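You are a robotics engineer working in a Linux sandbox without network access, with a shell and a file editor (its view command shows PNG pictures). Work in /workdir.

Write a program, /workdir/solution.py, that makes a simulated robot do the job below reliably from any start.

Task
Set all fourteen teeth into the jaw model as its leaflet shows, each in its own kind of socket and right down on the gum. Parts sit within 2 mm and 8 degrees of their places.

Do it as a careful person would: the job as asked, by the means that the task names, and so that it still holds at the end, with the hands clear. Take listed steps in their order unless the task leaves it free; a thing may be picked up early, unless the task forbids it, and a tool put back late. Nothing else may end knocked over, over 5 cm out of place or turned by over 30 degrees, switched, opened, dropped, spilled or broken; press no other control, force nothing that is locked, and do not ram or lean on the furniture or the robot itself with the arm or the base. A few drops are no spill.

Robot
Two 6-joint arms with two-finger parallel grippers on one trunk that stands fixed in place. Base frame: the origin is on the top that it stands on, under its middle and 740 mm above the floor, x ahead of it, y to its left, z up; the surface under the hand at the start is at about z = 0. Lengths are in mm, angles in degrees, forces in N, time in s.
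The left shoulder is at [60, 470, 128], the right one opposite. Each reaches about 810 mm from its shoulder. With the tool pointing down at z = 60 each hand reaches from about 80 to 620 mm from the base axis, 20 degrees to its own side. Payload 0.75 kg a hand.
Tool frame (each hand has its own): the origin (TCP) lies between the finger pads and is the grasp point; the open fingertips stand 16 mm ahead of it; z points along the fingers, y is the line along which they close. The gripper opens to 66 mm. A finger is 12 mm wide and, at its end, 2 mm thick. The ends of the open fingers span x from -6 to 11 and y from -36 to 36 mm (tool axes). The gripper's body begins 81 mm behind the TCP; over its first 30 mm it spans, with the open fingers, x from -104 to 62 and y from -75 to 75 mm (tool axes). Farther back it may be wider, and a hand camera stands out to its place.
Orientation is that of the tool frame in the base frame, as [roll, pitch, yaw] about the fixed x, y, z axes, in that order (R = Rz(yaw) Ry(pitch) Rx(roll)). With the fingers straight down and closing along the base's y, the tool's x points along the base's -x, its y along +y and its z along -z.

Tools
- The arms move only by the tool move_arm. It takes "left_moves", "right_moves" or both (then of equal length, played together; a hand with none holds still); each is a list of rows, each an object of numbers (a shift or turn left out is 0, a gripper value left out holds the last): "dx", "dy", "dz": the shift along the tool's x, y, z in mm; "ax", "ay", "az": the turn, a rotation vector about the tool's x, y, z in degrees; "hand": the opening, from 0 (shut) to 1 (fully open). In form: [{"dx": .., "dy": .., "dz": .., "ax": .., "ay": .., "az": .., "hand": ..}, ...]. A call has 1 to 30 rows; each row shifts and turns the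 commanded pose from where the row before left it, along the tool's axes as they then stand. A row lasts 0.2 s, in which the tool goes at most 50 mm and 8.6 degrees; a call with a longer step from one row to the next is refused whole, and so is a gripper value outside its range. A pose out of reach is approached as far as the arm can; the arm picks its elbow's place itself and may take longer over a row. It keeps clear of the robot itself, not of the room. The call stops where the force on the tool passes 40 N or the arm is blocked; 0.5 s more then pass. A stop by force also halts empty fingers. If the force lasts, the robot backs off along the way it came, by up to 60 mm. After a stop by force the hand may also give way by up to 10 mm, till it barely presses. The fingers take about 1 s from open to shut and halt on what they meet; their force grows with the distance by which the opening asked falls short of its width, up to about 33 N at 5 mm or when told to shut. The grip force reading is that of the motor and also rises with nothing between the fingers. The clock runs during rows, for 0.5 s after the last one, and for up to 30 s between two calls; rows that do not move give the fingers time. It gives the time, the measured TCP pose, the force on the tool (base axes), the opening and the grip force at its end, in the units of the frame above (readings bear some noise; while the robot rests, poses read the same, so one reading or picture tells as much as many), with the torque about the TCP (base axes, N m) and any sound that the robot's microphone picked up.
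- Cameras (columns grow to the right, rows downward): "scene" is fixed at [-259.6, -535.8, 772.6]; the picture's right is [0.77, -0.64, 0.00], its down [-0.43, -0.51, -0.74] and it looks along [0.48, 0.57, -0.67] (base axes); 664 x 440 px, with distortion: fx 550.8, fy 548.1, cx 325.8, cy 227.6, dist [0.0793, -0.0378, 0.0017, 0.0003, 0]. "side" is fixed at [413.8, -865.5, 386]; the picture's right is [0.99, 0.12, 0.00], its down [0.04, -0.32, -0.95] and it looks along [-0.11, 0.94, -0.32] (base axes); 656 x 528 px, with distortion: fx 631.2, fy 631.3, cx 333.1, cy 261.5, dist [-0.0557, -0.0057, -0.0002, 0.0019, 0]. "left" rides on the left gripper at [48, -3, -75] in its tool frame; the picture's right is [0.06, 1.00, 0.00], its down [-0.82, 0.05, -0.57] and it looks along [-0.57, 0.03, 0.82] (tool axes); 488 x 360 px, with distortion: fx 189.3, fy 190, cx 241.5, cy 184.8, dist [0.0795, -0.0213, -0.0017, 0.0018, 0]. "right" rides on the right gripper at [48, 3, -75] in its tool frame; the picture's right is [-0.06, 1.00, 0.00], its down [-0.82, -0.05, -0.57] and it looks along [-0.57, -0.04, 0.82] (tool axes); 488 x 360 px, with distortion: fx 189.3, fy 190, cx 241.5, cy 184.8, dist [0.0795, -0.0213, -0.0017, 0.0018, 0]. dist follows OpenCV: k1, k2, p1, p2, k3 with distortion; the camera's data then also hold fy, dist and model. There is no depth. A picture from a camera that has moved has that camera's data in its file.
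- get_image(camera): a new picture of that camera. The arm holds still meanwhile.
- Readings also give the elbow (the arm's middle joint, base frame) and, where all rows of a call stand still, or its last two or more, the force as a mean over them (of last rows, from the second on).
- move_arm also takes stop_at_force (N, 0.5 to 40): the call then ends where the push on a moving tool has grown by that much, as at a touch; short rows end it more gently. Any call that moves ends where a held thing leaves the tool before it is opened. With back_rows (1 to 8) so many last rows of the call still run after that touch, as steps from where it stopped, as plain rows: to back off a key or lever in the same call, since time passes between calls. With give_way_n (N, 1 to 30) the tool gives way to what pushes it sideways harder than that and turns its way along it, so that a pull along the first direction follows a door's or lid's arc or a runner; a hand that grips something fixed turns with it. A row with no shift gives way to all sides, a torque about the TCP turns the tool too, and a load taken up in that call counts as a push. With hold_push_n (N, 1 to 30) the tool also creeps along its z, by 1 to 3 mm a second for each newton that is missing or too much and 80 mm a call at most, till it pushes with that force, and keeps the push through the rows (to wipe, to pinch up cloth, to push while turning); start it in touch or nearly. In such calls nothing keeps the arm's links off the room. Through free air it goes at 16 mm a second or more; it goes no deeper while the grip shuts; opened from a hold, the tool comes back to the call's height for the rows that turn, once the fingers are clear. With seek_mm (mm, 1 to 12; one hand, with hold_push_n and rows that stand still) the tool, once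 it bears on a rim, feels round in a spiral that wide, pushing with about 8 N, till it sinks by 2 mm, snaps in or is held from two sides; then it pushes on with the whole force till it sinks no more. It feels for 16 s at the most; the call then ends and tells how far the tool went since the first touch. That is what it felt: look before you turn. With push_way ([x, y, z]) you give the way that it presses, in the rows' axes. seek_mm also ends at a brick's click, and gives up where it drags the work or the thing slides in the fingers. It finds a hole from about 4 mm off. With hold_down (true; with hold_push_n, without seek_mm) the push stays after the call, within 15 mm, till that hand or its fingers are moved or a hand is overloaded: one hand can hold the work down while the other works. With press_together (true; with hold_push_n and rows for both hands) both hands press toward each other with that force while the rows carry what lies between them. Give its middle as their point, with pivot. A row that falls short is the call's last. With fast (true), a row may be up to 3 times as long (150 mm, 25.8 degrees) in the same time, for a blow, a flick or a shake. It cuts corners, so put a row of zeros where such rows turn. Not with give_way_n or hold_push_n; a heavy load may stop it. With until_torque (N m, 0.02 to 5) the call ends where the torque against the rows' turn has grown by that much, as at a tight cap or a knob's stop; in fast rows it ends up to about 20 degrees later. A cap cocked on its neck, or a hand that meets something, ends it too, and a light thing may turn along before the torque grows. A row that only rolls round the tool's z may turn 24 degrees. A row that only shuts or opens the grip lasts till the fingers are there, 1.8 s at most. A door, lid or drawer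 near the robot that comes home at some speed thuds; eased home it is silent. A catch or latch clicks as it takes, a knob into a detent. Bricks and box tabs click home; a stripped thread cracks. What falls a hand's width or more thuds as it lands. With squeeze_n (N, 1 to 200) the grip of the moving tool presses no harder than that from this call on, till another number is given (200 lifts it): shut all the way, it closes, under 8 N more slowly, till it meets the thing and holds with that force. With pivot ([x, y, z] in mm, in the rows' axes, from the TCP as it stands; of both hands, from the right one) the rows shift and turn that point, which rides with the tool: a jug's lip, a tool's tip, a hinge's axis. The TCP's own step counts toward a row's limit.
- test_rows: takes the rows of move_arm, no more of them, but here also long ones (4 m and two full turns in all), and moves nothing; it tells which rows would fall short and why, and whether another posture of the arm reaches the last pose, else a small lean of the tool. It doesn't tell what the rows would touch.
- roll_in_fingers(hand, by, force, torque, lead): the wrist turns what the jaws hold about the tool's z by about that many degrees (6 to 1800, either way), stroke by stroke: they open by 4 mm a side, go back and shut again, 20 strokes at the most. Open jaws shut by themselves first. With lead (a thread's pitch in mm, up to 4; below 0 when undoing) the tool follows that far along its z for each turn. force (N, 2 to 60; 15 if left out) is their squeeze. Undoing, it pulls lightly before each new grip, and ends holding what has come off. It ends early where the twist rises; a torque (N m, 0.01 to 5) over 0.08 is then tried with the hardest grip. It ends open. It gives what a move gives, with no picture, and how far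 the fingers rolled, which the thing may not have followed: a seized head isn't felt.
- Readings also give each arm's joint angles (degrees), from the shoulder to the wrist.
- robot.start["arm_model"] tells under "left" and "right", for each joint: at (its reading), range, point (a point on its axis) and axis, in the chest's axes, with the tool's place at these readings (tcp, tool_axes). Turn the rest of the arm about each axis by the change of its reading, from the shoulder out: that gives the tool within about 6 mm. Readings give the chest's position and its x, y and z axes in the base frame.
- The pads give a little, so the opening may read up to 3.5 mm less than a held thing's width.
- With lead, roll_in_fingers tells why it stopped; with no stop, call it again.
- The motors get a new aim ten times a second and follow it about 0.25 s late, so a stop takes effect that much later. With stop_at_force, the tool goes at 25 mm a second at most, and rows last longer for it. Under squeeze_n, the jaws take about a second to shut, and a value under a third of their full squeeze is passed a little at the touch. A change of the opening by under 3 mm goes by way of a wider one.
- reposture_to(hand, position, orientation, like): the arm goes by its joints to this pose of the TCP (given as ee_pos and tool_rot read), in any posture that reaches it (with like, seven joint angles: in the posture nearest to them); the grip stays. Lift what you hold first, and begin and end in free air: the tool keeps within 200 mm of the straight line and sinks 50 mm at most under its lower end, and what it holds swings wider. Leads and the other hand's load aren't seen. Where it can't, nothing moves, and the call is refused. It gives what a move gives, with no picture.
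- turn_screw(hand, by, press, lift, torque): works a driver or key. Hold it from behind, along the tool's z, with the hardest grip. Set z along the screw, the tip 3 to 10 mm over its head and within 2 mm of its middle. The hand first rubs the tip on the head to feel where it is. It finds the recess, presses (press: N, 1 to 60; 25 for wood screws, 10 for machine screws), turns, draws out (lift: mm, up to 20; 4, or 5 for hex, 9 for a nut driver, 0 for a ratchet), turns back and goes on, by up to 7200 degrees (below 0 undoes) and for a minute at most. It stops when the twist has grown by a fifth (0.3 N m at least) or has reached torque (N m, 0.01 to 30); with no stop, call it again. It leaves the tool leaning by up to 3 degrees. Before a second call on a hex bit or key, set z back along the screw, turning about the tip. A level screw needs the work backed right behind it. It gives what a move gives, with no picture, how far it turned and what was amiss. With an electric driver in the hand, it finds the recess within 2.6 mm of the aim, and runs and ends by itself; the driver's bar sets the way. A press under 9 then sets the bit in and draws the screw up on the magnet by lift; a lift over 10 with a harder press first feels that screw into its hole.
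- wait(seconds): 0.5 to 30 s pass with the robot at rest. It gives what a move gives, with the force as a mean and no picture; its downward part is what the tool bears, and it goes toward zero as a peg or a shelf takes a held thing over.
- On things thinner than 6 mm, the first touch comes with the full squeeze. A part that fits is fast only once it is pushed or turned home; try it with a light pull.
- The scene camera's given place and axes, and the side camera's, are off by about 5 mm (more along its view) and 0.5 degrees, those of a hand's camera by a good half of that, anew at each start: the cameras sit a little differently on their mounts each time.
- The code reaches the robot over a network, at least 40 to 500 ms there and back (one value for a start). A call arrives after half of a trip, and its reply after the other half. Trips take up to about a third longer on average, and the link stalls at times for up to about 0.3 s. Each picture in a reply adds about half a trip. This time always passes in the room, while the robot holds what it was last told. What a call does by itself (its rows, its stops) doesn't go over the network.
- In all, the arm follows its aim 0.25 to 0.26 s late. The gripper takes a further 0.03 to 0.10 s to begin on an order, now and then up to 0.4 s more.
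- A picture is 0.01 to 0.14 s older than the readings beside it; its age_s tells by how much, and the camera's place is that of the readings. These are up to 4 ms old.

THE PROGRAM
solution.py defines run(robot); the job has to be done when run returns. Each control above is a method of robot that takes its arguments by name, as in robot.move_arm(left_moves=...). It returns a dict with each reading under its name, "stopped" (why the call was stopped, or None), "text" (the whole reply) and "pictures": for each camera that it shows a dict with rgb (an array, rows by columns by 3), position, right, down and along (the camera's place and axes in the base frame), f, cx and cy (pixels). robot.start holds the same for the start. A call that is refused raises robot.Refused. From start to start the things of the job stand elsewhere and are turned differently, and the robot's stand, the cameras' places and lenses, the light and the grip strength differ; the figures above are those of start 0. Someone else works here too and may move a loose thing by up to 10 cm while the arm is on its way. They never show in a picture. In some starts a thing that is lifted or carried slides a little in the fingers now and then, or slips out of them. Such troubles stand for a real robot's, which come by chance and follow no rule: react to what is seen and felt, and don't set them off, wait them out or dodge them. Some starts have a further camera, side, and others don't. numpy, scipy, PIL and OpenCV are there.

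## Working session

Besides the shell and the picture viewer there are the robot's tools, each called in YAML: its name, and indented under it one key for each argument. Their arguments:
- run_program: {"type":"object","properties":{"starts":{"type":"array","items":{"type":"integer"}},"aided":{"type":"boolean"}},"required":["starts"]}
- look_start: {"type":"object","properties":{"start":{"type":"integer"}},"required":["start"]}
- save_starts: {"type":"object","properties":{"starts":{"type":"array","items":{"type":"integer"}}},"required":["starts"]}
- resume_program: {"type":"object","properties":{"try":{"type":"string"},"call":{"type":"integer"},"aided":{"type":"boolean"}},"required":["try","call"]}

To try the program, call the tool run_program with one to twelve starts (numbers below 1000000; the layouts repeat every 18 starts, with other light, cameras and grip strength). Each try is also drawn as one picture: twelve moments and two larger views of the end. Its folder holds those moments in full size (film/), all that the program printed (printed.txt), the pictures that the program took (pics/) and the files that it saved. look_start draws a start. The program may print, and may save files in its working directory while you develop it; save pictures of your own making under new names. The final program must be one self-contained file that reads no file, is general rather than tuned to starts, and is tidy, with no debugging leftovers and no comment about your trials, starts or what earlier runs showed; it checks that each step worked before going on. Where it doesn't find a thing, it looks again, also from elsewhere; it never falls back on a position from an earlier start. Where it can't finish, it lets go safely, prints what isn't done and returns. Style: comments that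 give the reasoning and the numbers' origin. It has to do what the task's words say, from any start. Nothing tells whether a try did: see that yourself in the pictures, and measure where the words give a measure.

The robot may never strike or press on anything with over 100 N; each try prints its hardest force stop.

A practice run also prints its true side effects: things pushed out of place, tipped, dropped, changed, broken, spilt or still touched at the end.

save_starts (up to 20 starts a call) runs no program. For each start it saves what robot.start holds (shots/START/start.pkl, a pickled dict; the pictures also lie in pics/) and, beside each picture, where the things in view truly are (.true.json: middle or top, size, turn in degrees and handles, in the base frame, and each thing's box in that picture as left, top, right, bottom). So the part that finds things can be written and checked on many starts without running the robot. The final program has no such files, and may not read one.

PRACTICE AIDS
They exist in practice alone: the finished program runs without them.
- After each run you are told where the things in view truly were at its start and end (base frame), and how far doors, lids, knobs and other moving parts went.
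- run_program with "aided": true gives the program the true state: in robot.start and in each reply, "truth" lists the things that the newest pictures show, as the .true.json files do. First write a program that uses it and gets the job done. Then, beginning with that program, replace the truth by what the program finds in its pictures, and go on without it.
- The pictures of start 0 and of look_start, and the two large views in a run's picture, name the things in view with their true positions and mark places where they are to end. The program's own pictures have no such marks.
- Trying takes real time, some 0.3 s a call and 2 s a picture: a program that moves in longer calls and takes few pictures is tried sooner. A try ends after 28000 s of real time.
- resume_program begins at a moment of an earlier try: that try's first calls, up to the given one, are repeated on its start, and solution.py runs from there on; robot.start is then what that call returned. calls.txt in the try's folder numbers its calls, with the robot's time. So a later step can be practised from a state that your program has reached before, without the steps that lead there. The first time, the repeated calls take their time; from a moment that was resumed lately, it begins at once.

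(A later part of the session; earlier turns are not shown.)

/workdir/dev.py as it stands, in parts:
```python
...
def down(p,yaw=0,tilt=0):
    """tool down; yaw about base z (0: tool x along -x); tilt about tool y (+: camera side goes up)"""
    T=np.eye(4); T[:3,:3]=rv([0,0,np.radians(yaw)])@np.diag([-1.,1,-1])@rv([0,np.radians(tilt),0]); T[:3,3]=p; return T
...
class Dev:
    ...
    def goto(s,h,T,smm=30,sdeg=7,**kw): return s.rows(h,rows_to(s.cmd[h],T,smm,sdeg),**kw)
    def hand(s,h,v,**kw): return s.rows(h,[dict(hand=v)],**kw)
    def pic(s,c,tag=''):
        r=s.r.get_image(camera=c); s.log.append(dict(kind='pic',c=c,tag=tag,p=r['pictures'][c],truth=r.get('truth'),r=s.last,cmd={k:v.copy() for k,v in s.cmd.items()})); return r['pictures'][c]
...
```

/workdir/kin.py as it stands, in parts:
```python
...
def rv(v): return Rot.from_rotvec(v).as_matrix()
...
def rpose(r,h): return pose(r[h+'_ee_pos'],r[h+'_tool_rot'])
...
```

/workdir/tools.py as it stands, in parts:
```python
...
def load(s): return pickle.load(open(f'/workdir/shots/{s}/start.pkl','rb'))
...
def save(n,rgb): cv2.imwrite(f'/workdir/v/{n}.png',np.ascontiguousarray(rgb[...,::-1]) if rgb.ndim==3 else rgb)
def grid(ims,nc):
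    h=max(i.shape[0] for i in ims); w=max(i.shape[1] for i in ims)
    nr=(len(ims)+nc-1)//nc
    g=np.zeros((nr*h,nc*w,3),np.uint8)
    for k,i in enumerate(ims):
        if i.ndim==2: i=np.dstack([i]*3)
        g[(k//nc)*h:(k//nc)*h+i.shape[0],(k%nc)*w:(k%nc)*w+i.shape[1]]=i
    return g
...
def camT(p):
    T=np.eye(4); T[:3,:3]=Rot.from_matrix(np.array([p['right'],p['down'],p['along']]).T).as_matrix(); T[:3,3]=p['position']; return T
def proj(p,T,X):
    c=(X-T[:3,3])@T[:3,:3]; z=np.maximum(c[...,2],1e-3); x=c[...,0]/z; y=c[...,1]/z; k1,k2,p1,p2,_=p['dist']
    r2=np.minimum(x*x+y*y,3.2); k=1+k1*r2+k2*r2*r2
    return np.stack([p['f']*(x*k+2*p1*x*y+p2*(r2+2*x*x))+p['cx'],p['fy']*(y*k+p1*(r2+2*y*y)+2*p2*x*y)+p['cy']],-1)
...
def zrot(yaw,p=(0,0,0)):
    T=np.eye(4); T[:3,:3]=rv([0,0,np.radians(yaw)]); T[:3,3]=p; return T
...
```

View /workdir/v/a.png

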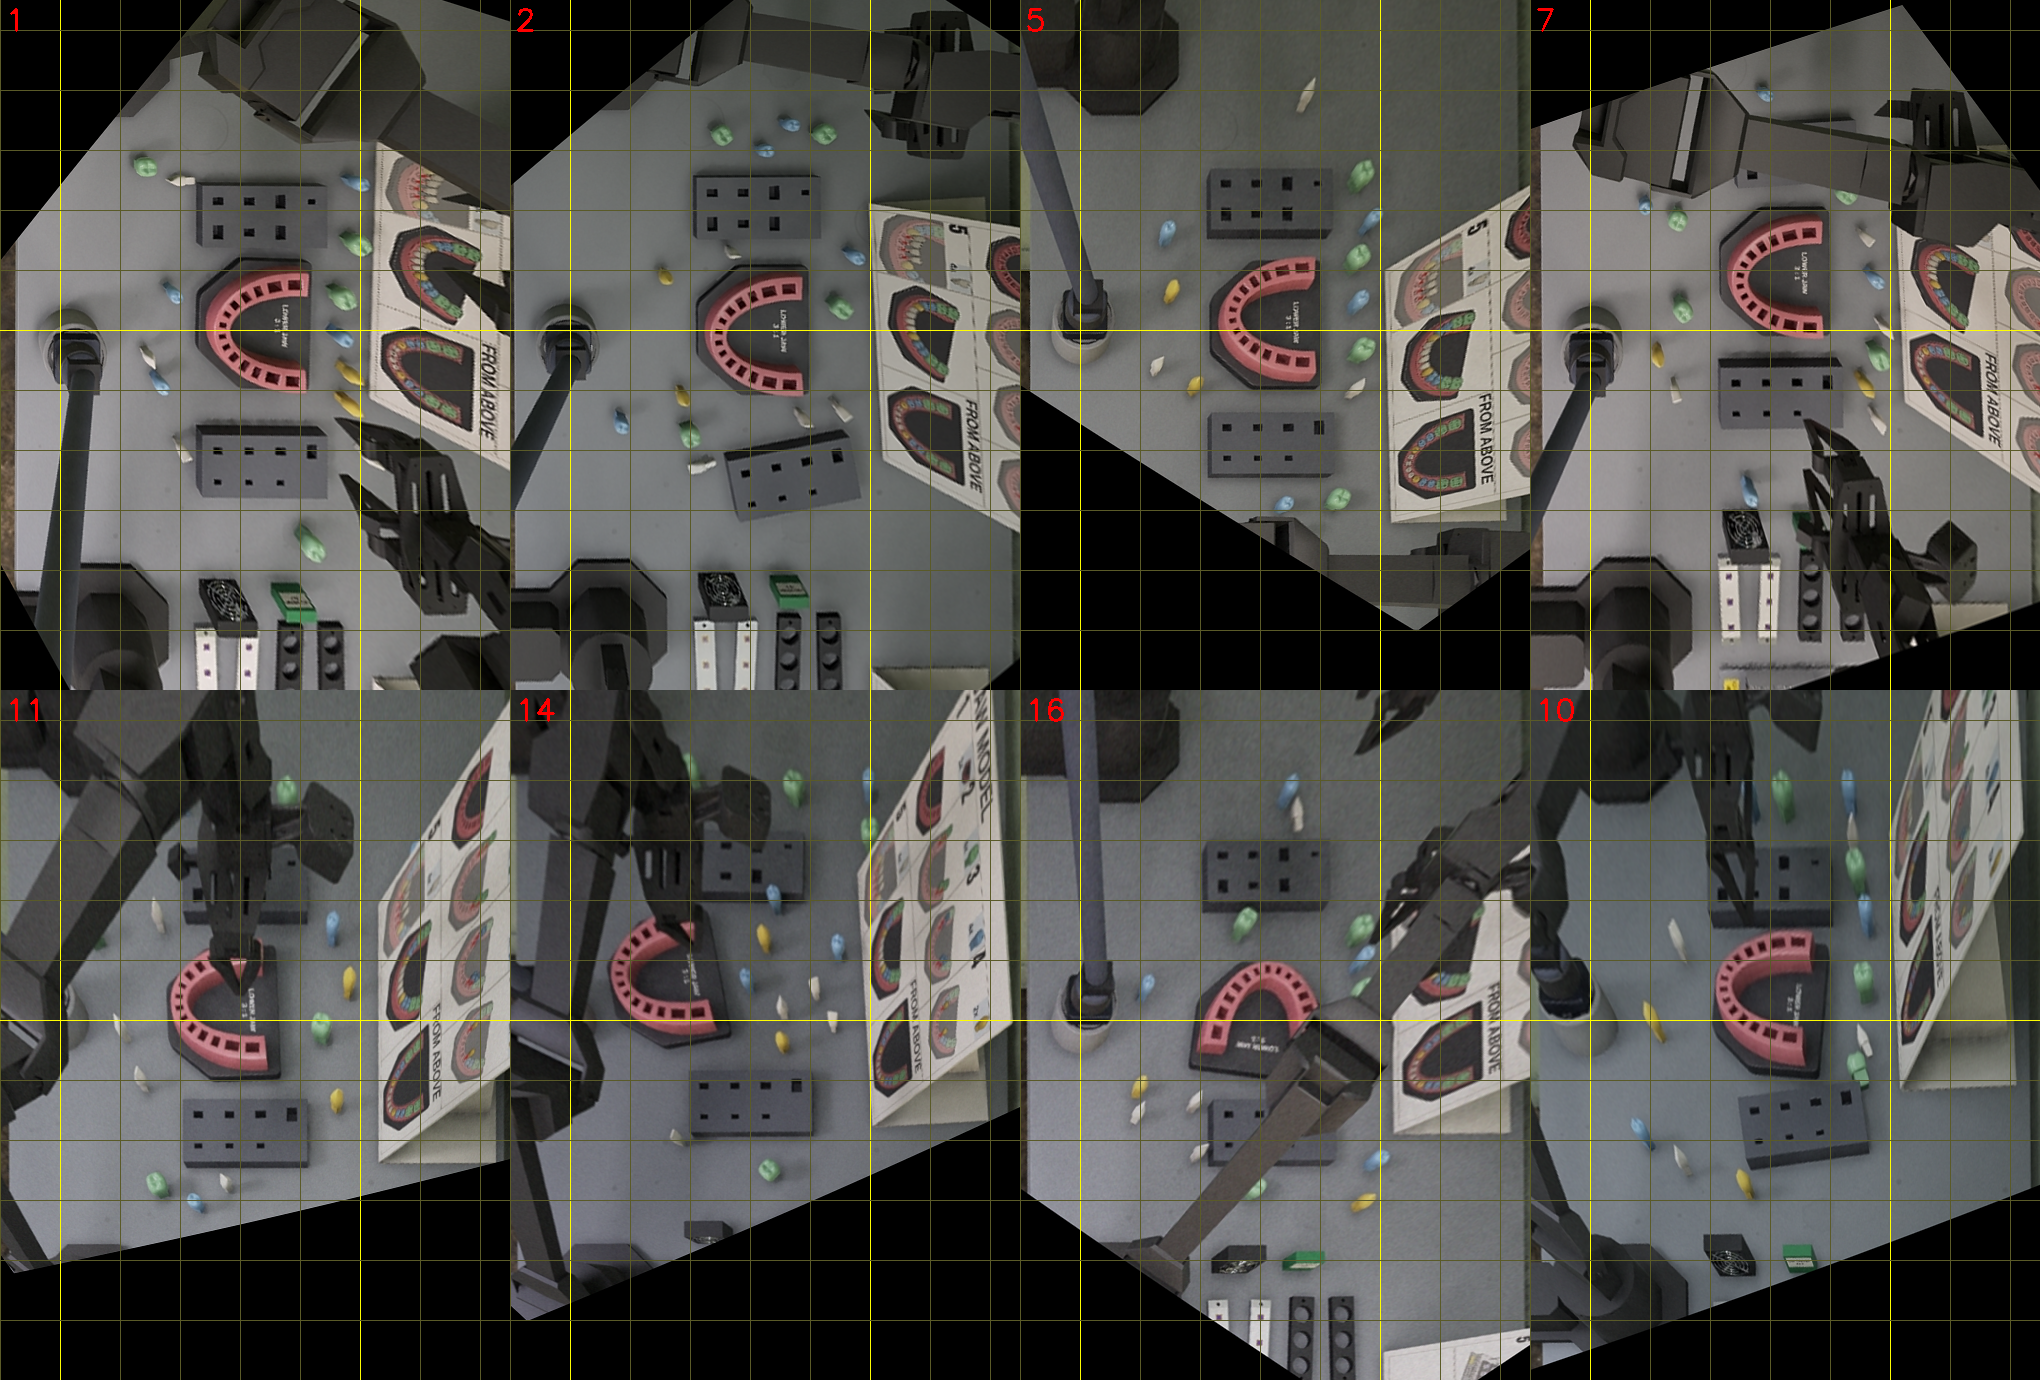

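```bash
cd /workdir; cat > jawfit.py <<'E'
from tools import *
from scipy.optimize import least_squares
from scipy.interpolate import CubicSpline
np.set_printoptions(precision=2,suppress=True,linewidth=200)
KI=[0,0,1,2,2,3,3]
def unpack(g):
    S=g[:21].reshape(7,3); sz=g[21:29].reshape(4,2); return S,sz,g[29:37],g[37:45],g[45:]
G0=np.r_[np.array([[8.5,-63,8],[25.5,-57,28],[41,-44,45],[54,-26,61],[63.5,-6,70],[70,19,80],[73.5,50,87]]).ravel(),[8,12,11,14,12,16,20,15],[15,15,15,16,17,17.5,18,18],[15,15,15,16,17,17.5,18,18],[20,10,0,0]]
FIL=2.5
def model(g):
    """returns socket edge pts+tangents, gum station cross sections"""
    S,sz,wi,wo,(ext,zb,fi,fo)=unpack(g)
    P=[];Tn=[]
    for m in(1,-1):
        for k in range(7):
            a=np.radians(S[k,2]); t=np.array([np.cos(a),np.sin(a)]); n=np.array([t[1],-t[0]]); A,B=sz[KI[k]]/2
            for (u,hu,v,hv) in((t,A,n,B),(-t,A,-n,B),(n,B,-t,A),(-n,B,t,A)):
                for f in(-.5,0,.5):
                    p=S[k,:2]+u*hu+v*hv*f; P.append([m*p[0],p[1],36.5]); Tn.append([m*u[0],u[1],0,m*v[0],v[1],0])
    C=S[:,:2]; a=np.radians(S[6,2]); end=C[-1]+ext*np.array([np.cos(a),np.sin(a)])
    C=np.vstack([C,end]); C=np.vstack([C[::-1]*[-1,1],C]); s=np.array([8.7,27,47,69,91.5,117.5,148.5,168.5]); s=np.r_[-s[::-1],s]
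    sp=CubicSpline(s,C); u=np.linspace(-165,165,111); c=sp(u); t=sp(u,1); t/=np.linalg.norm(t,axis=1)[:,None]; n=np.c_[t[:,1],-t[:,0]]
    X=[];N=[]
    ang=np.radians([90,67,45,22,0])
    for sg,w,fl in((-1,wi,fi),(1,wo,fo)):
        W=CubicSpline(s,np.r_[w[::-1],w])(u)
        off=np.c_[W[:,None]-FIL+FIL*np.cos(ang),W+fl]; z=np.r_[37-FIL+FIL*np.sin(ang),zb]
        X.append(np.dstack([c[:,None,:]+sg*n[:,None,:]*off[...,None],np.broadcast_to(z,off.shape)])); N.append(np.c_[sg*n,0*u,t,0*u])
    for m in(1,-1):
        t1=np.array([m*np.cos(a),np.sin(a)]); n1=np.array([t1[1],-t1[0]])
        for f in np.linspace(-12,12,7):
            p=end*[m,1]+n1*f; X.append(np.array([[[*p,z] for z in(37,37,37,37,37,zb)]])); N.append(np.r_[t1,0,n1,0][None])
    return np.array(P),np.array(Tn),np.vstack(X),np.vstack(N)
def normals(p,T,P,Tn):
    uv=proj(p,T,P); t=proj(p,T,P+Tn[:,3:]*.1)-uv; o=proj(p,T,P+Tn[:,:3]*.1)-uv
    n=np.c_[t[:,1],-t[:,0]]; n/=np.linalg.norm(n,axis=1)[:,None]+1e-12; n*=np.sign((n*o).sum(1))[:,None]; return uv,n
def search(f,uv,n,R,sign):
    d=np.arange(-R-2,R+2.01,.5); t=np.c_[n[:,1],-n[:,0]]; pr=0
    for k in(-1,0,1):
        q=(uv[:,None]+d[None,:,None]*n[:,None]+k*t[:,None]).astype(np.float32); pr=pr+cv2.remap(f,q[...,0],q[...,1],cv2.INTER_LINEAR)/3
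    g=sign*(pr[:,3:-1]+pr[:,4:]-pr[:,1:-3]-pr[:,:-4])/2; dd=d[2:-2]
    i=np.clip(g.argmax(1),1,len(dd)-2); r=np.arange(len(uv)); a,b,c=g[r,i-1],g[r,i],g[r,i+1]
    return dd[i]+.5*np.clip(.5*(a-c)/np.minimum(a-2*b+c,-1e-6),-1,1),b*(np.abs(dd[i])<R)
FING=[np.array([[0,188],[60,172],[176,138],[190,150],[150,360],[0,360]]),np.array([[488,160],[420,158],[308,133],[292,145],[345,360],[488,360]])]
def measure(p,T,mod,R):
    P,Tn,X,N=mod; im=p['rgb'].astype(np.float32); m=np.ones(im.shape[:2],np.uint8); cv2.fillPoly(m,FING,0); m[:4]=m[-4:]=0; m[:,:4]=m[:,-4:]=0
    ok=lambda uv: m[np.clip(uv[:,1].round().astype(int),0,359),np.clip(uv[:,0].round().astype(int),0,487)]>0
    uv,n=normals(p,T,P,Tn); d,s=search(im[...,0],uv,n,min(R,4),1); k1=np.where(ok(uv)&(s>12))[0]; m1=(uv+d[:,None]*n)[k1]; n1=n[k1]
    uv,n=normals(p,T,X[:,2],N); j=((proj(p,T,X)-uv[:,None])*n[:,None]).sum(2).argmax(1); uv,n=normals(p,T,X[np.arange(len(X)),j],N)
    d,s=search(im[...,0]-im[...,1],uv,n,R,-1); k2=np.where(ok(uv)&(s>12))[0]
    return k1,m1,n1,k2,j[k2],(uv+d[:,None]*n)[k2],n[k2]
def resid(p,T,mod,me,ws=.5):
    k1,m1,n1,k2,j,m2,n2=me
    return np.r_[ws*((proj(p,T,mod[0][k1])-m1)*n1).sum(1),((proj(p,T,mod[2][k2,j])-m2)*n2).sum(1)]
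def dT(x):
    T=np.eye(4); T[:3,:3]=rv(x[3:]*.01); T[:3,3]=x[:3]; return T
def track(p,T,mod,Rs=(25,25,14,14,8,5,3,3)):
    for R in Rs:
        me=measure(p,T,mod,R)
        x=least_squares(lambda x:np.r_[resid(p,T@dT(x),mod,me,.5 if R<6 else 0),x*(.02*R)],np.zeros(6),loss='cauchy',f_scale=max(.4,R/5)).x; T=T@dT(x)
    return T,me
def draw(p,T,mod,me,z=2):
    im=cv2.resize(p['rgb'],None,fx=z,fy=z,interpolation=cv2.INTER_CUBIC)
    for q in np.vstack([proj(p,T,mod[0][me[0]]),proj(p,T,mod[2][me[3],me[4]])]): cv2.circle(im,tuple(((q+.5)*z-.5).round().astype(int)),1,(0,255,0),-1)
    return im
def bundle(ps,Ts,g,it=4):
    from scipy.sparse import lil_matrix
    for _ in range(it):
        mod=model(g); mes=[measure(p,T,mod,3) for p,T in zip(ps,Ts)]; ng=len(g)
        r=[resid(p,T,mod,me) for p,T,me in zip(ps,Ts,mes)]
        mods=[model(g+1e-3*np.eye(ng)[i]) for i in range(ng)]
        H=np.zeros((ng+6*len(ps),)*2); b=np.zeros(len(H))
        for k,(p,T,me) in enumerate(zip(ps,Ts,mes)):
            Jm=np.c_[np.array([resid(p,T,m,me)-r[k] for m in mods]).T,np.array([resid(p,T@dT(1e-3*e),mod,me)-r[k] for e in np.eye(6)]).T]/1e-3
            w=1/(1+(r[k]/.4)**2); ix=np.r_[:ng,ng+6*k:ng+6*k+6]; H[np.ix_(ix,ix)]+=Jm.T@(Jm*w[:,None]); b[ix]-=Jm.T@(w*r[k])
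        H+=np.eye(len(H))*.02
        for i in(1,18): H[i,i]+=1e5
        x=np.linalg.solve(H,b); g=g+x[:ng]; Ts=[T@dT(x[ng+6*k:ng+6*k+6]) for k,T in enumerate(Ts)]
        print('rms',np.median(np.abs(np.concatenate(r)))*1.48)
    return g,Ts,mes
if __name__=='__main__':
    L=pickle.load(open('runs/004_start4/log.pkl','rb'))
    ps=[e['p'] for e in L if e['kind']=='pic' and e['tag']=='jaw']
    Jw=zrot(-92,(304,-8,0)); g=G0; mod=model(g)
    Ts=[track(p,np.linalg.inv(zrot(0,(9,-2,0)))@np.linalg.inv(Jw)@camT(p),mod)[0] for p in ps]
    g,Ts,mes=bundle(ps,Ts,g,12)
    for a in unpack(g): print(a)
    np.save('g.npy',g)
    for p,T in zip(ps,Ts):
        W=Jw@T; C=camT(p); print(W[:3,3]-C[:3,3],np.degrees(Rot.from_matrix(W[:3,:3]@C[:3,:3].T).as_rotvec()))
    save('a',grid([draw(ps[i],Ts[i],model(g),mes[i]) for i in(2,7,9,11)],2))
E
time python3 jawfit.py
```

```text
rms 0.674410454617637
rms 0.4714320206515886
rms 0.34488797649241465
rms 0.2866347274134984
rms 0.23930184572603488
rms 0.21714124381289013
rms 0.20253485098214202
rms 0.1942144846893336
rms 0.19193744927417916
rms 0.19119638919623447
rms 0.19081106662406477
rms 0.19030973046787622
[[  8.55 -63.    10.64]
 [ 24.66 -56.95  29.77]
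 [ 39.43 -45.45  46.01]
 [ 52.12 -29.13  58.14]
 [ 61.66 -10.28  67.97]
 [ 69.39  14.53  77.23]
 [ 73.5   45.22  92.2 ]]
[[ 7.33 11.42]
 [10.21 13.9 ]
 [11.15 16.12]
 [20.86 15.1 ]]
[13.6  14.27 15.07 16.25 17.47 18.65 18.64 18.27]
[13.11 13.87 14.71 15.82 17.11 18.19 18.16 19.31]
[20.2  16.85  1.67  1.99]
[-6.65 10.95 -9.34] [ 0.09 -2.5  -1.76]
[-5.09 10.15 -6.62] [ 0.27 -2.07 -1.66]
[-7.04  9.63 -6.49] [ 0.14 -2.41 -1.61]
[-4.58  9.6  -5.81] [ 0.3  -2.18 -1.45]
[-6.53 10.45 -7.78] [-0.92 -2.44 -1.88]
[-8.87 10.37 -8.85] [-1.45 -2.67 -1.94]
[-9.04 10.2  -6.57] [ 0.46 -2.48 -1.45]
[-10.61   6.63  -5.61] [ 0.79 -2.44 -1.33]
[-10.97   4.62  -7.42] [ 1.11 -3.02 -1.52]
[-2.18  9.64 -5.11] [-0.13 -1.87 -1.44]
[-2.63  6.26 -3.73] [ 0.02 -2.23 -1.32]
[-8.15 11.4  -6.47] [-1.34 -2.43 -1.64]
[-6.16  8.16 -7.65] [-0.14 -2.8  -1.73]
[-5.42 12.72 -8.  ] [ 0.2  -2.37 -1.53]
real	0m3.591s
user	0m5.396s
sys	0m0.124s
```

View /workdir/v/a.png

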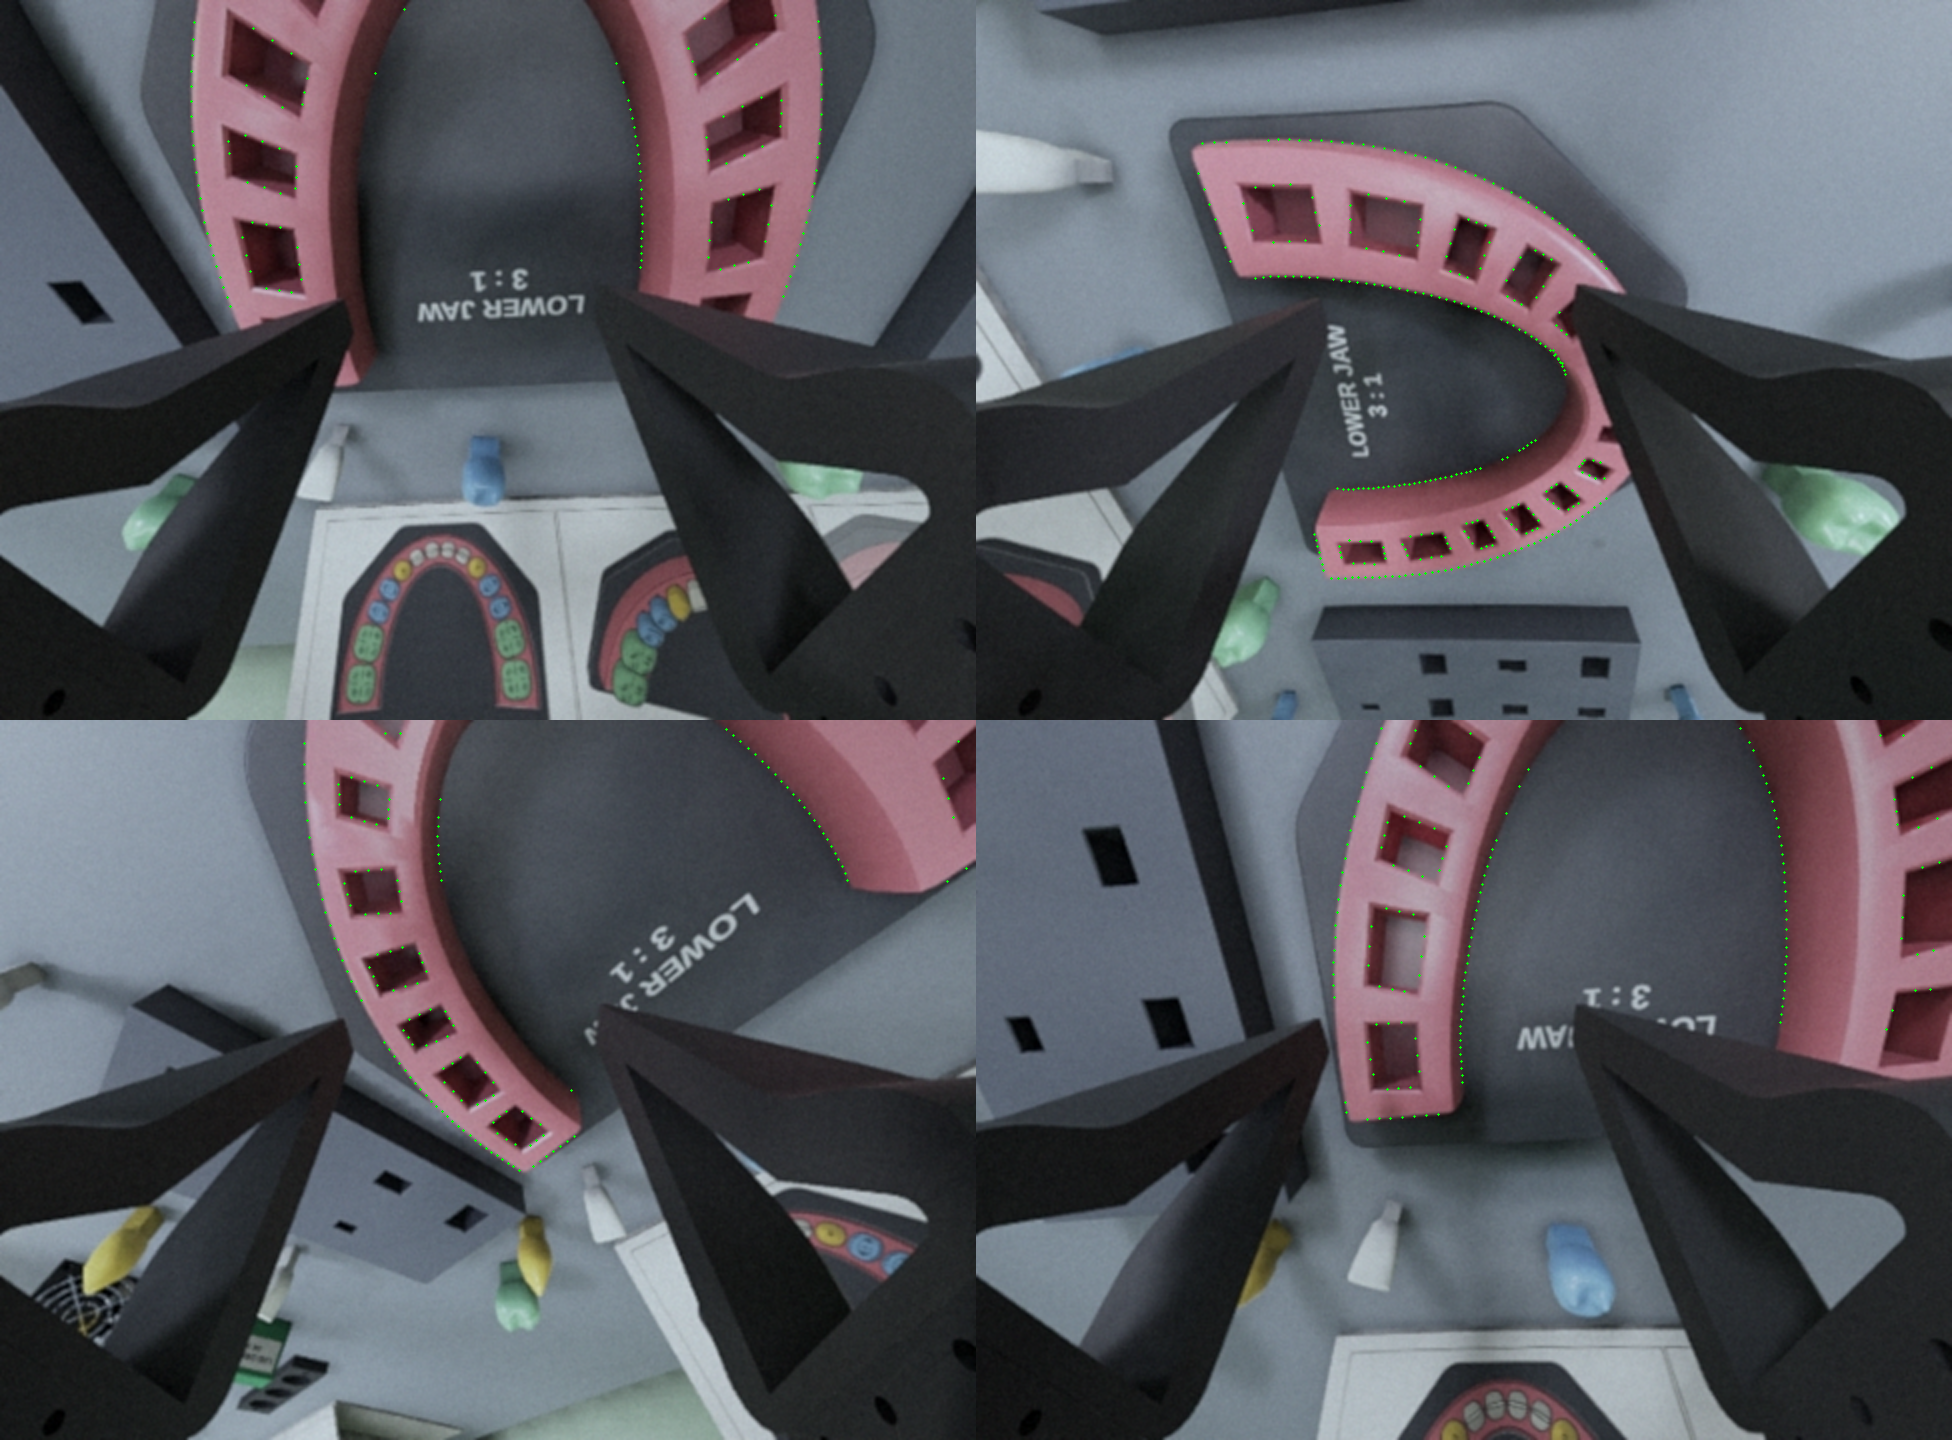

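```bash
cd /workdir; python3 -c "
from tools import *
ims=[]
for s,c,h,ax in ((1,'side','right',0),(0,'side','right',0),(14,'side','right',1),(4,'side','left',1)):
    d=load(s); p=d['pictures'][c]; T=np.linalg.inv(rpose(d,h))@camT(p)
    U,Z=np.meshgrid(np.arange(-140,140,.5),np.arange(-260,30,.5)); X=np.zeros(U.shape+(3,)); X[...,ax]=U; X[...,2]=Z
    uv=proj(p,T,X).astype(np.float32); im=cv2.remap(p['rgb'],uv[...,0],uv[...,1],cv2.INTER_CUBIC); im=(255*(im/255)**.6).astype(np.uint8)
    for g in range(-120,140,40): cv2.line(im,((g+140)*2,0),((g+140)*2,600),(120,120,0),1); cv2.putText(im,str(g),((g+140)*2,12),0,.4,(255,0,0))
    for g in range(-240,30,40): cv2.line(im,(0,(g+260)*2),(600,(g+260)*2),(120,120,0),1); cv2.putText(im,str(g),(0,(g+260)*2),0,.4,(255,0,0))
    ims.append(im); print(T[:3,3].round())
save('a',grid(ims,2))
from scipy.optimize import least_squares
p=load(12)['pictures']['scene']; T=camT(p); uv=np.array([[241,199],[371,135],[357,17],[198,63]])
def f(x):
    B=np.array([[0,x[3]/2,0],[0,-x[3]/2,0],[x[4],-x[3]/2,x[5]],[x[4],x[3]/2,x[5]]]); W=zrot(x[2],(x[0],x[1],0)); return (proj(p,T,B@W[:3,:3].T+W[:3,3])-uv).ravel()
r=least_squares(f,[500,0,0,420,150,250]); print(r.x,r.fun)
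"
```

```text
[ -55. -820. -205.]
[-119. -873. -159.]
[ 641. -594.  -85.]
[ 604. -801. -155.]
[494.86087713   7.05758506  -4.04282182 418.72380308 121.03999846
 322.94361777] [ 2.04861147e+00 -5.03121277e+00  4.41986268e-01  4.20660137e+00
 -3.02929017e-03 -3.27109472e+00 -2.00801861e+00  3.91854667e+00]
```

View /workdir/v/a.png

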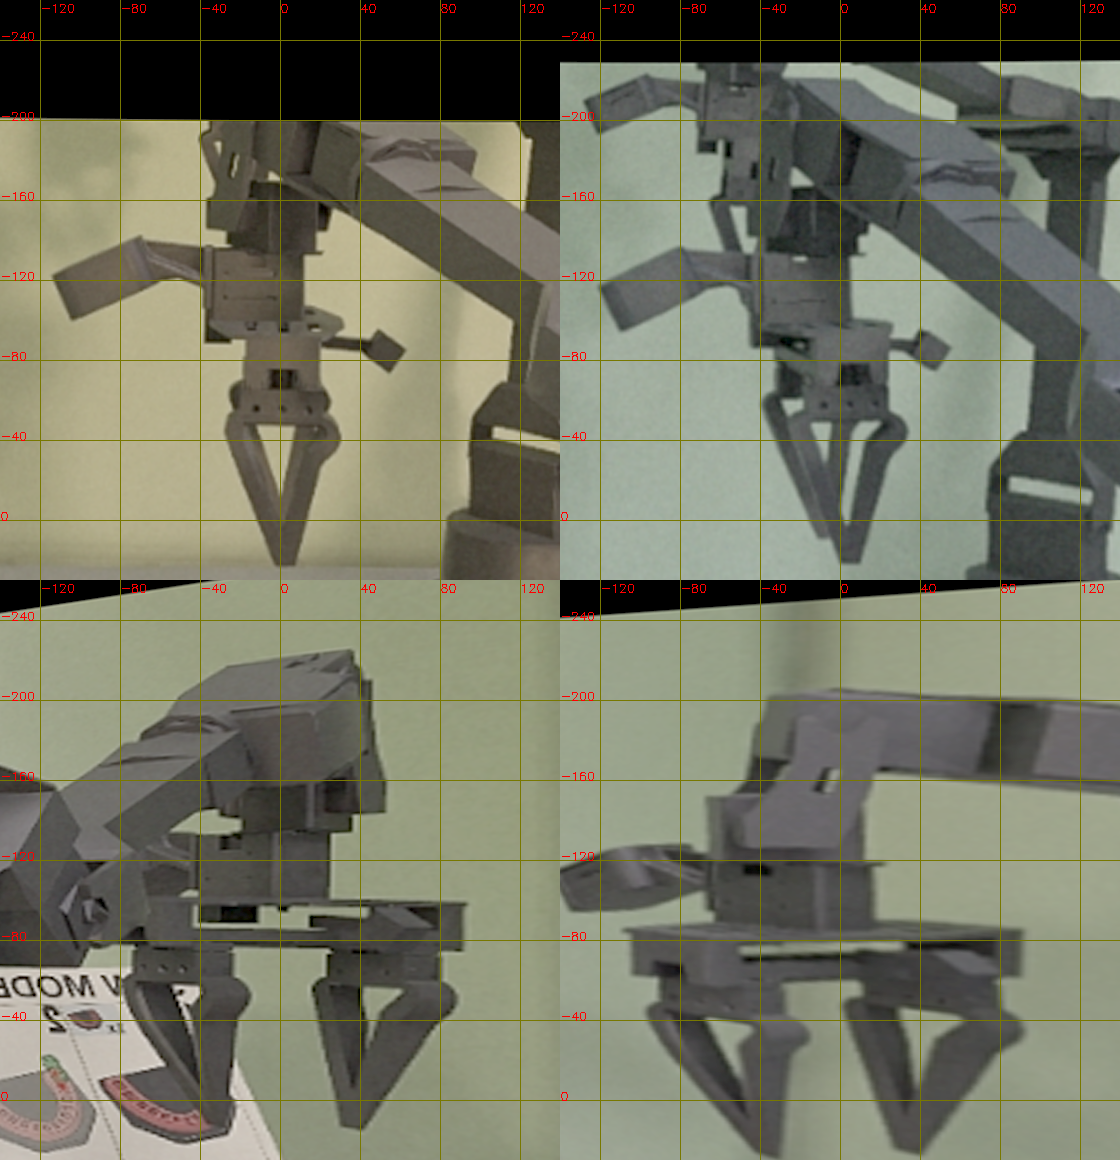

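```bash
cd /workdir; cat >> dev.py <<'E'
SH={'left':np.array([60,470,128.]),'right':np.array([60,-470,128.])}; L1,L2,L3=305.94,300.,199.7; BEND=np.arctan2(60,300)
def Rz(a): c,s=np.cos(a),np.sin(a); return np.array([[c,-s,0],[s,c,0],[0,0,1]])
def Ry(a): c,s=np.cos(a),np.sin(a); return np.array([[c,0,s],[0,1,0],[-s,0,c]])
def fk(h,q):
    R=Rz(q[0]); el=SH[h]+R@Ry(q[1]+BEND)@[0,0,L1]; R=R@Ry(q[1]+q[2]); w=el+R[:,2]*L2; R=R@Rz(q[3])@Ry(q[4])@Rz(q[5])
    T=np.eye(4); T[:3,:3]=R; T[:3,3]=w+R[:,2]*L3; return T
def ik(h,T):
    w=T[:3,3]-L3*T[:3,2]-SH[h]; d=np.linalg.norm(w)
    if d>L1+L2-.01: return None
    q1=np.arctan2(w[1],w[0]); a=np.arccos(w[2]/d); b=np.arccos((L1*L1+d*d-L2*L2)/(2*L1*d)); c=np.arccos((L2*L2+d*d-L1*L1)/(2*L2*d))
    q2=a-b-BEND; q3=a+c-q2; W=(Rz(q1)@Ry(q2+q3)).T@T[:3,:3]
    return np.array([q1,q2,q3,np.arctan2(W[1,2],W[0,2]),np.arccos(W[2,2]),np.arctan2(W[2,1],-W[2,0])])
LO=np.radians([-170,-95,35,-110,18,-168]); HI=np.radians([170,66,165,110,120,168])
HP=np.array([[x,y,z] for x,y,z in [(a,b,16) for a in(-6,11) for b in(-36,36)]+[(a,b,-45) for a in(-28,28) for b in(-72,72)]+[(a,b,-75) for a in(-28,28) for b in(-76,76)]+[(a,b,c) for a,c in((-106,-98),(-115,-122),(62,-85),(53,-73)) for b in(-22,22)]])
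def okpose(h,T,zmin=54):
    q=ik(h,T)
    if q is None or (q<LO).any() or (q>HI).any(): return None
    P=HP@T[:3,:3].T+T[:3,3]; P=np.vstack([P,T[:3,3]-T[:3,2]*180+[45,0,0]])
    if P[:,2].min()<zmin or (P[:,0]>465+.5*P[:,2]).any() or (np.hypot(P[:,0],P[:,1])<75).any(): return None
    w=T[:3,3]-T[:3,2]*180
    if np.hypot(*w[:2])<110: return None
    if (P[:,1]<-290).any() and P[:,2].min()<70 and P[P[:,2].argmin(),1]<-290: return None
    return q
def jrows(h,A,qb):
    qa=ik(h,A); n=1
    while True:
        Ts=[A]+[fk(h,qa+(qb-qa)*(i+1)/n) for i in range(n)]; rows=[]
        for a,b in zip(Ts,Ts[1:]):
            D=np.linalg.inv(a)@b; rows.append(np.r_[D[:3,3],np.degrees(Rot.from_matrix(D[:3,:3]).as_rotvec())])
        rows=np.array(rows); m=max(np.linalg.norm(rows[:,:3],axis=1).max()/40,np.linalg.norm(rows[:,3:],axis=1).max()/8)
        if m<=1: break
        n=max(n+1,int(np.ceil(n*m)))
    return [dict(zip(('dx','dy','dz','ax','ay','az'),map(float,r))) for r in rows],Ts
def safego(D,h,T):
    q=ik(h,T); A=D.cmd[h]
    for lift in (0,40,80,120):
        way=[]
        if lift:
            for X in (A,T):
                X=X.copy(); X[2,3]=max(X[2,3],60+lift); X[:2,3]+=(SH[h][:2]-X[:2,3])*.05; way.append(X)
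        way.append(T)
        if any(ik(h,X) is None for X in way): continue
        rows=[];c=A;good=True
        for X in way:
            r,Ts=jrows(h,c,ik(h,X)); rows+=r; c=X; good&=all(okpose(h,t,52) is not None for t in Ts[1:])
        if good:
            r=D.rows(h,rows)
            if any('reach' in k for k in r): print('SHORT',r['text'][-400:]); D.cmd[h]=rpose(r,h)
            return True
    return False
def lean(p,yaw,tx,ty):
    T=down(p,yaw,ty); T[:3,:3]=T[:3,:3]@rv([np.radians(tx),0,0]); return T
E
cat > solution.py <<'E'
import sys; sys.path.insert(0,'/workdir')
from dev import *
def run(robot):
    D=Dev(robot); rng=np.random.default_rng(int(abs(robot.start['left_ee_pos'][0])*10))
    tr=robot.start['truth']; jaw=[t for t in tr if t['name'].startswith('jaw')][0]
    park={'left':down([230,480,200]),'right':down([230,-480,200])}
    try:
        for h in('left','right'):
            T=D.cmd[h].copy(); T[:2,3]+=(SH[h][:2]-T[:2,3])*.1; D.goto(h,T); D.rows(h,jrows(h,D.cmd[h],ik(h,park[h]))[0])
        D.pic('scene')
        for h in('left','right'):
            n=0
            for _ in range(5000):
                c=np.array(jaw['centre']); p=np.r_[c[:2]+rng.uniform(-110,110,2)+[0,60 if h=='left' else -60],rng.uniform(72,190)]
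                T=lean(p,rng.uniform(-180,180),rng.uniform(-20,20),rng.uniform(-35,35))
                cam=T[:3,:3]@[48,0,-75]+p; al=T[:3,:3]@[-.3,0,.95]; d=c-cam
                if al@d/np.linalg.norm(d)<.9 or okpose(h,T) is None: continue
                if safego(D,h,T): D.pic(h,'jaw'); n+=1
                if n==22: break
            teeth=[t for t in tr if t['name'].endswith('tooth') and t['centre'][1]*(1 if h=='left' else -1)>0]
            for t in sorted(teeth,key=lambda t:t['centre'][0]):
                n=0; c=np.array(t['centre'])
                for _ in range(600):
                    yaw=rng.uniform(-180,180); T=lean(c,yaw,0,rng.uniform(-48,-15 if n<2 else 0)); el=np.radians(rng.uniform(25,55)); ds=rng.uniform(85,125)
                    u=np.array([np.cos(np.radians(yaw)),np.sin(np.radians(yaw)),0]); cam=c+ds*(-u*np.cos(el)+[0,0,np.sin(el)])
                    T[:3,3]=cam-T[:3,:3]@[48,0,-75]; v=T[:3,:3].T@(c-cam); a=np.degrees(np.arctan2(-v[0],v[2]))
                    if not 12<a<40 or okpose(h,T) is None: continue
                    if safego(D,h,T): D.pic(h,t); n+=1
                    if n==3: break
            T=D.cmd[h].copy(); T[2,3]=max(T[2,3],130); T[:2,3]+=(SH[h][:2]-T[:2,3])*.1; D.goto(h,T); D.rows(h,jrows(h,D.cmd[h],ik(h,park[h]))[0])
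            for w in(.6,.4,.2,0,1): D.hand(h,w); D.pic(h,'fingers')
    finally: D.save()
E
python3 -c "
from dev import *; from tools import *
for s in(0,4):
  d=load(s)
  for h in SH: print(np.degrees(ik(h,rpose(d,h))).round(1), d[h+'_joint angles'], np.abs(fk(h,ik(h,rpose(d,h)))-rpose(d,h)).max())
"
```

```text
[-36.9  -7.3  81.3   0.  106.8 -36.8] [36.9, -7.2, 0.0, 81.2, 0.0, 106.8, 36.7] 5.684341886080802e-14
[6.420e+01 4.540e+01 2.090e+01 1.000e-01 1.146e+02 6.390e+01] [64.2, 45.6, 0.0, 20.5, 0.1, 114.8, 64.0] 5.684341886080801e-13
[-51.7  15.3  66.9  -0.   98.7 -51.5] [51.7, 15.4, 0.0, 66.8, 0.1, 98.7, 51.4] 1.1368683772161603e-13
[50.8  9.6 79.7  0.  91.5 50.4] [50.8, 9.7, 0.0, 79.6, 0.0, 91.6, 50.4] 5.684341886080802e-14
```

run_program:
  starts: [2,3,17]
  aided: true

```text
start 2: the program ran to its end; ended at 246 s after 126 calls; force stops 0; side effects: none; picture: runs/006_start2/film.png
truly, at the start (base frame, mm): jaw model base middle [303.0, 10.0, 19.0], turned -90.0 degrees; incisor tooth middle [439.0, -115.0, 23.0], turned 33.0 degrees; incisor tooth middle [221.0, -211.0, 8.0], turned -69.0 degrees; canine tooth middle [158.0, 102.0, 25.0], turned 160.0 degrees; premolar tooth middle [462.0, 133.0, 21.0], turned 38.0 degrees; premolar tooth middle [360.0, 345.0, 21.0], turned -101.0 degrees; molar tooth middle [250.0, 329.0, 21.0], turned 125.0 degrees; molar tooth middle [414.0, 330.0, 21.0], turned -140.0 degrees; incisor tooth middle [377.0, -126.0, 23.0], turned 0.0 degrees; incisor tooth middle [264.0, 140.0, 23.0], turned -3.0 degrees; canine tooth middle [185.0, -90.0, 25.0], turned 175.0 degrees; premolar tooth middle [86.0, -132.0, 21.0], turned -112.0 degrees; premolar tooth middle [319.0, 304.0, 21.0], turned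 96.0 degrees; molar tooth middle [438.0, 52.0, 21.0], turned 141.0 degrees; molar tooth middle [196.0, -151.0, 21.0], turned 19.0 degrees; driver module middle [355.0, -405.0, 21.0], turned 0.0 degrees
truly, at the end (base frame, mm): jaw model base middle [303.0, 10.0, 19.0], turned -90.0 degrees; incisor tooth middle [439.0, -115.0, 23.0], turned 33.0 degrees; incisor tooth middle [221.0, -211.0, 8.0], turned -69.0 degrees; canine tooth middle [158.0, 102.0, 25.0], turned 160.0 degrees; premolar tooth middle [462.0, 133.0, 21.0], turned 38.0 degrees; premolar tooth middle [360.0, 345.0, 21.0], turned -101.0 degrees; molar tooth middle [250.0, 329.0, 21.0], turned 125.0 degrees; molar tooth middle [414.0, 330.0, 21.0], turned -140.0 degrees; incisor tooth middle [377.0, -126.0, 23.0], turned 0.0 degrees; incisor tooth middle [264.0, 140.0, 23.0], turned -3.0 degrees; canine tooth middle [185.0, -90.0, 25.0], turned 175.0 degrees; premolar tooth middle [86.0, -132.0, 21.0], turned -112.0 degrees; premolar tooth middle [319.0, 304.0, 21.0], turned 96.0 degrees; molar tooth middle [438.0, 52.0, 21.0], turned 141.0 degrees; molar tooth middle [196.0, -151.0, 21.0], turned 19.0 degrees; cooling fan middle [245.0, -405.0, 30.0], turned 0.0 degrees

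start 3: the program ran to its end; ended at 221 s after 127 calls; force stops 0; side effects: none; picture: runs/006_start3/film.png
truly, at the start (base frame, mm): jaw model base middle [303.0, 10.0, 19.0], turned -90.0 degrees; incisor tooth middle [120.0, -175.0, 23.0], turned 158.0 degrees; incisor tooth middle [446.0, 14.0, 23.0], turned 20.0 degrees; canine tooth middle [255.0, -296.0, 25.0], turned -125.0 degrees; premolar tooth middle [441.0, 205.0, 21.0], turned 153.0 degrees; premolar tooth middle [107.0, 80.0, 21.0], turned -138.0 degrees; molar tooth middle [128.0, -72.0, 21.0], turned -75.0 degrees; molar tooth middle [232.0, 127.0, 13.0], turned -164.0 degrees; incisor tooth middle [446.0, -188.0, 23.0], turned -177.0 degrees; incisor tooth middle [427.0, 102.0, 23.0], turned 115.0 degrees; canine tooth middle [442.0, -50.0, 25.0], turned -126.0 degrees; premolar tooth middle [197.0, -275.0, 21.0], turned 108.0 degrees; premolar tooth middle [314.0, 357.0, 21.0], turned 137.0 degrees; molar tooth middle [311.0, -303.0, 21.0], turned 99.0 degrees; molar tooth middle [122.0, 333.0, 21.0], turned 174.0 degrees; tooth rack middle [310.0, -190.0, 11.0], turned -90.0 degrees
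truly, at the end (base frame, mm): jaw model base middle [303.0, 10.0, 19.0], turned -90.0 degrees; incisor tooth middle [120.0, -175.0, 23.0], turned 158.0 degrees; incisor tooth middle [446.0, 14.0, 23.0], turned 20.0 degrees; canine tooth middle [255.0, -296.0, 25.0], turned -125.0 degrees; premolar tooth middle [441.0, 205.0, 21.0], turned 153.0 degrees; premolar tooth middle [107.0, 80.0, 21.0], turned -138.0 degrees; molar tooth middle [128.0, -72.0, 21.0], turned -75.0 degrees; molar tooth middle [232.0, 127.0, 13.0], turned -164.0 degrees; incisor tooth middle [446.0, -188.0, 23.0], turned -177.0 degrees; incisor tooth middle [427.0, 102.0, 23.0], turned 115.0 degrees; canine tooth middle [442.0, -50.0, 25.0], turned -126.0 degrees; premolar tooth middle [197.0, -275.0, 21.0], turned 108.0 degrees; premolar tooth middle [314.0, 357.0, 21.0], turned 137.0 degrees; molar tooth middle [311.0, -303.0, 21.0], turned 99.0 degrees; molar tooth middle [122.0, 333.0, 21.0], turned 174.0 degrees; cooling fan middle [245.0, -405.0, 30.0], turned 0.0 degrees

start 17: the program ran to its end; ended at 241 s after 123 calls; force stops 0; side effects: none; picture: runs/006_start17/film.png
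truly, at the start (base frame, mm): jaw model base middle [261.0, -7.0, 19.0], turned -91.0 degrees; incisor tooth middle [388.0, -6.0, 23.0], turned 86.0 degrees; incisor tooth middle [335.0, -283.0, 23.0], turned 35.0 degrees; canine tooth middle [69.0, -137.0, 25.0], turned -45.0 degrees; premolar tooth middle [79.0, -34.0, 21.0], turned 159.0 degrees; premolar tooth middle [348.0, 294.0, 21.0], turned -16.0 degrees; molar tooth middle [327.0, 132.0, 21.0], turned -87.0 degrees; molar tooth middle [412.0, 52.0, 21.0], turned 157.0 degrees; incisor tooth middle [119.0, -283.0, 23.0], turned 46.0 degrees; incisor tooth middle [306.0, 347.0, 23.0], turned 71.0 degrees; canine tooth middle [122.0, -149.0, 25.0], turned -17.0 degrees; premolar tooth middle [99.0, -220.0, 21.0], turned -54.0 degrees; premolar tooth middle [98.0, 216.0, 21.0], turned 87.0 degrees; molar tooth middle [414.0, -193.0, 21.0], turned 52.0 degrees; molar tooth middle [110.0, 57.0, 21.0], turned -170.0 degrees; lens holder middle [378.0, -530.0, 5.0], turned -89.0 degrees
truly, at the end (base frame, mm): jaw model base middle [261.0, -7.0, 19.0], turned -91.0 degrees; incisor tooth middle [388.0, -6.0, 23.0], turned 86.0 degrees; incisor tooth middle [335.0, -283.0, 23.0], turned 35.0 degrees; canine tooth middle [69.0, -137.0, 25.0], turned -45.0 degrees; premolar tooth middle [79.0, -34.0, 21.0], turned 159.0 degrees; premolar tooth middle [348.0, 294.0, 21.0], turned -16.0 degrees; molar tooth middle [327.0, 132.0, 21.0], turned -87.0 degrees; molar tooth middle [412.0, 52.0, 21.0], turned 157.0 degrees; incisor tooth middle [119.0, -283.0, 23.0], turned 46.0 degrees; incisor tooth middle [306.0, 347.0, 23.0], turned 71.0 degrees; canine tooth middle [122.0, -149.0, 25.0], turned -17.0 degrees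; premolar tooth middle [99.0, -220.0, 21.0], turned -54.0 degrees; premolar tooth middle [98.0, 216.0, 21.0], turned 87.0 degrees; molar tooth middle [414.0, -193.0, 21.0], turned 52.0 degrees; molar tooth middle [110.0, 57.0, 21.0], turned -170.0 degrees; cooling fan middle [195.0, -405.0, 30.0], turned 0.0 degrees
```

```bash
cd /workdir; ls runs; cat runs/00[678]*/printed.txt | cut -c1-300 | head -40
```

```text
002_start10
003_start0
004_start4
005_start4
006_start17
006_start2
006_start3
```

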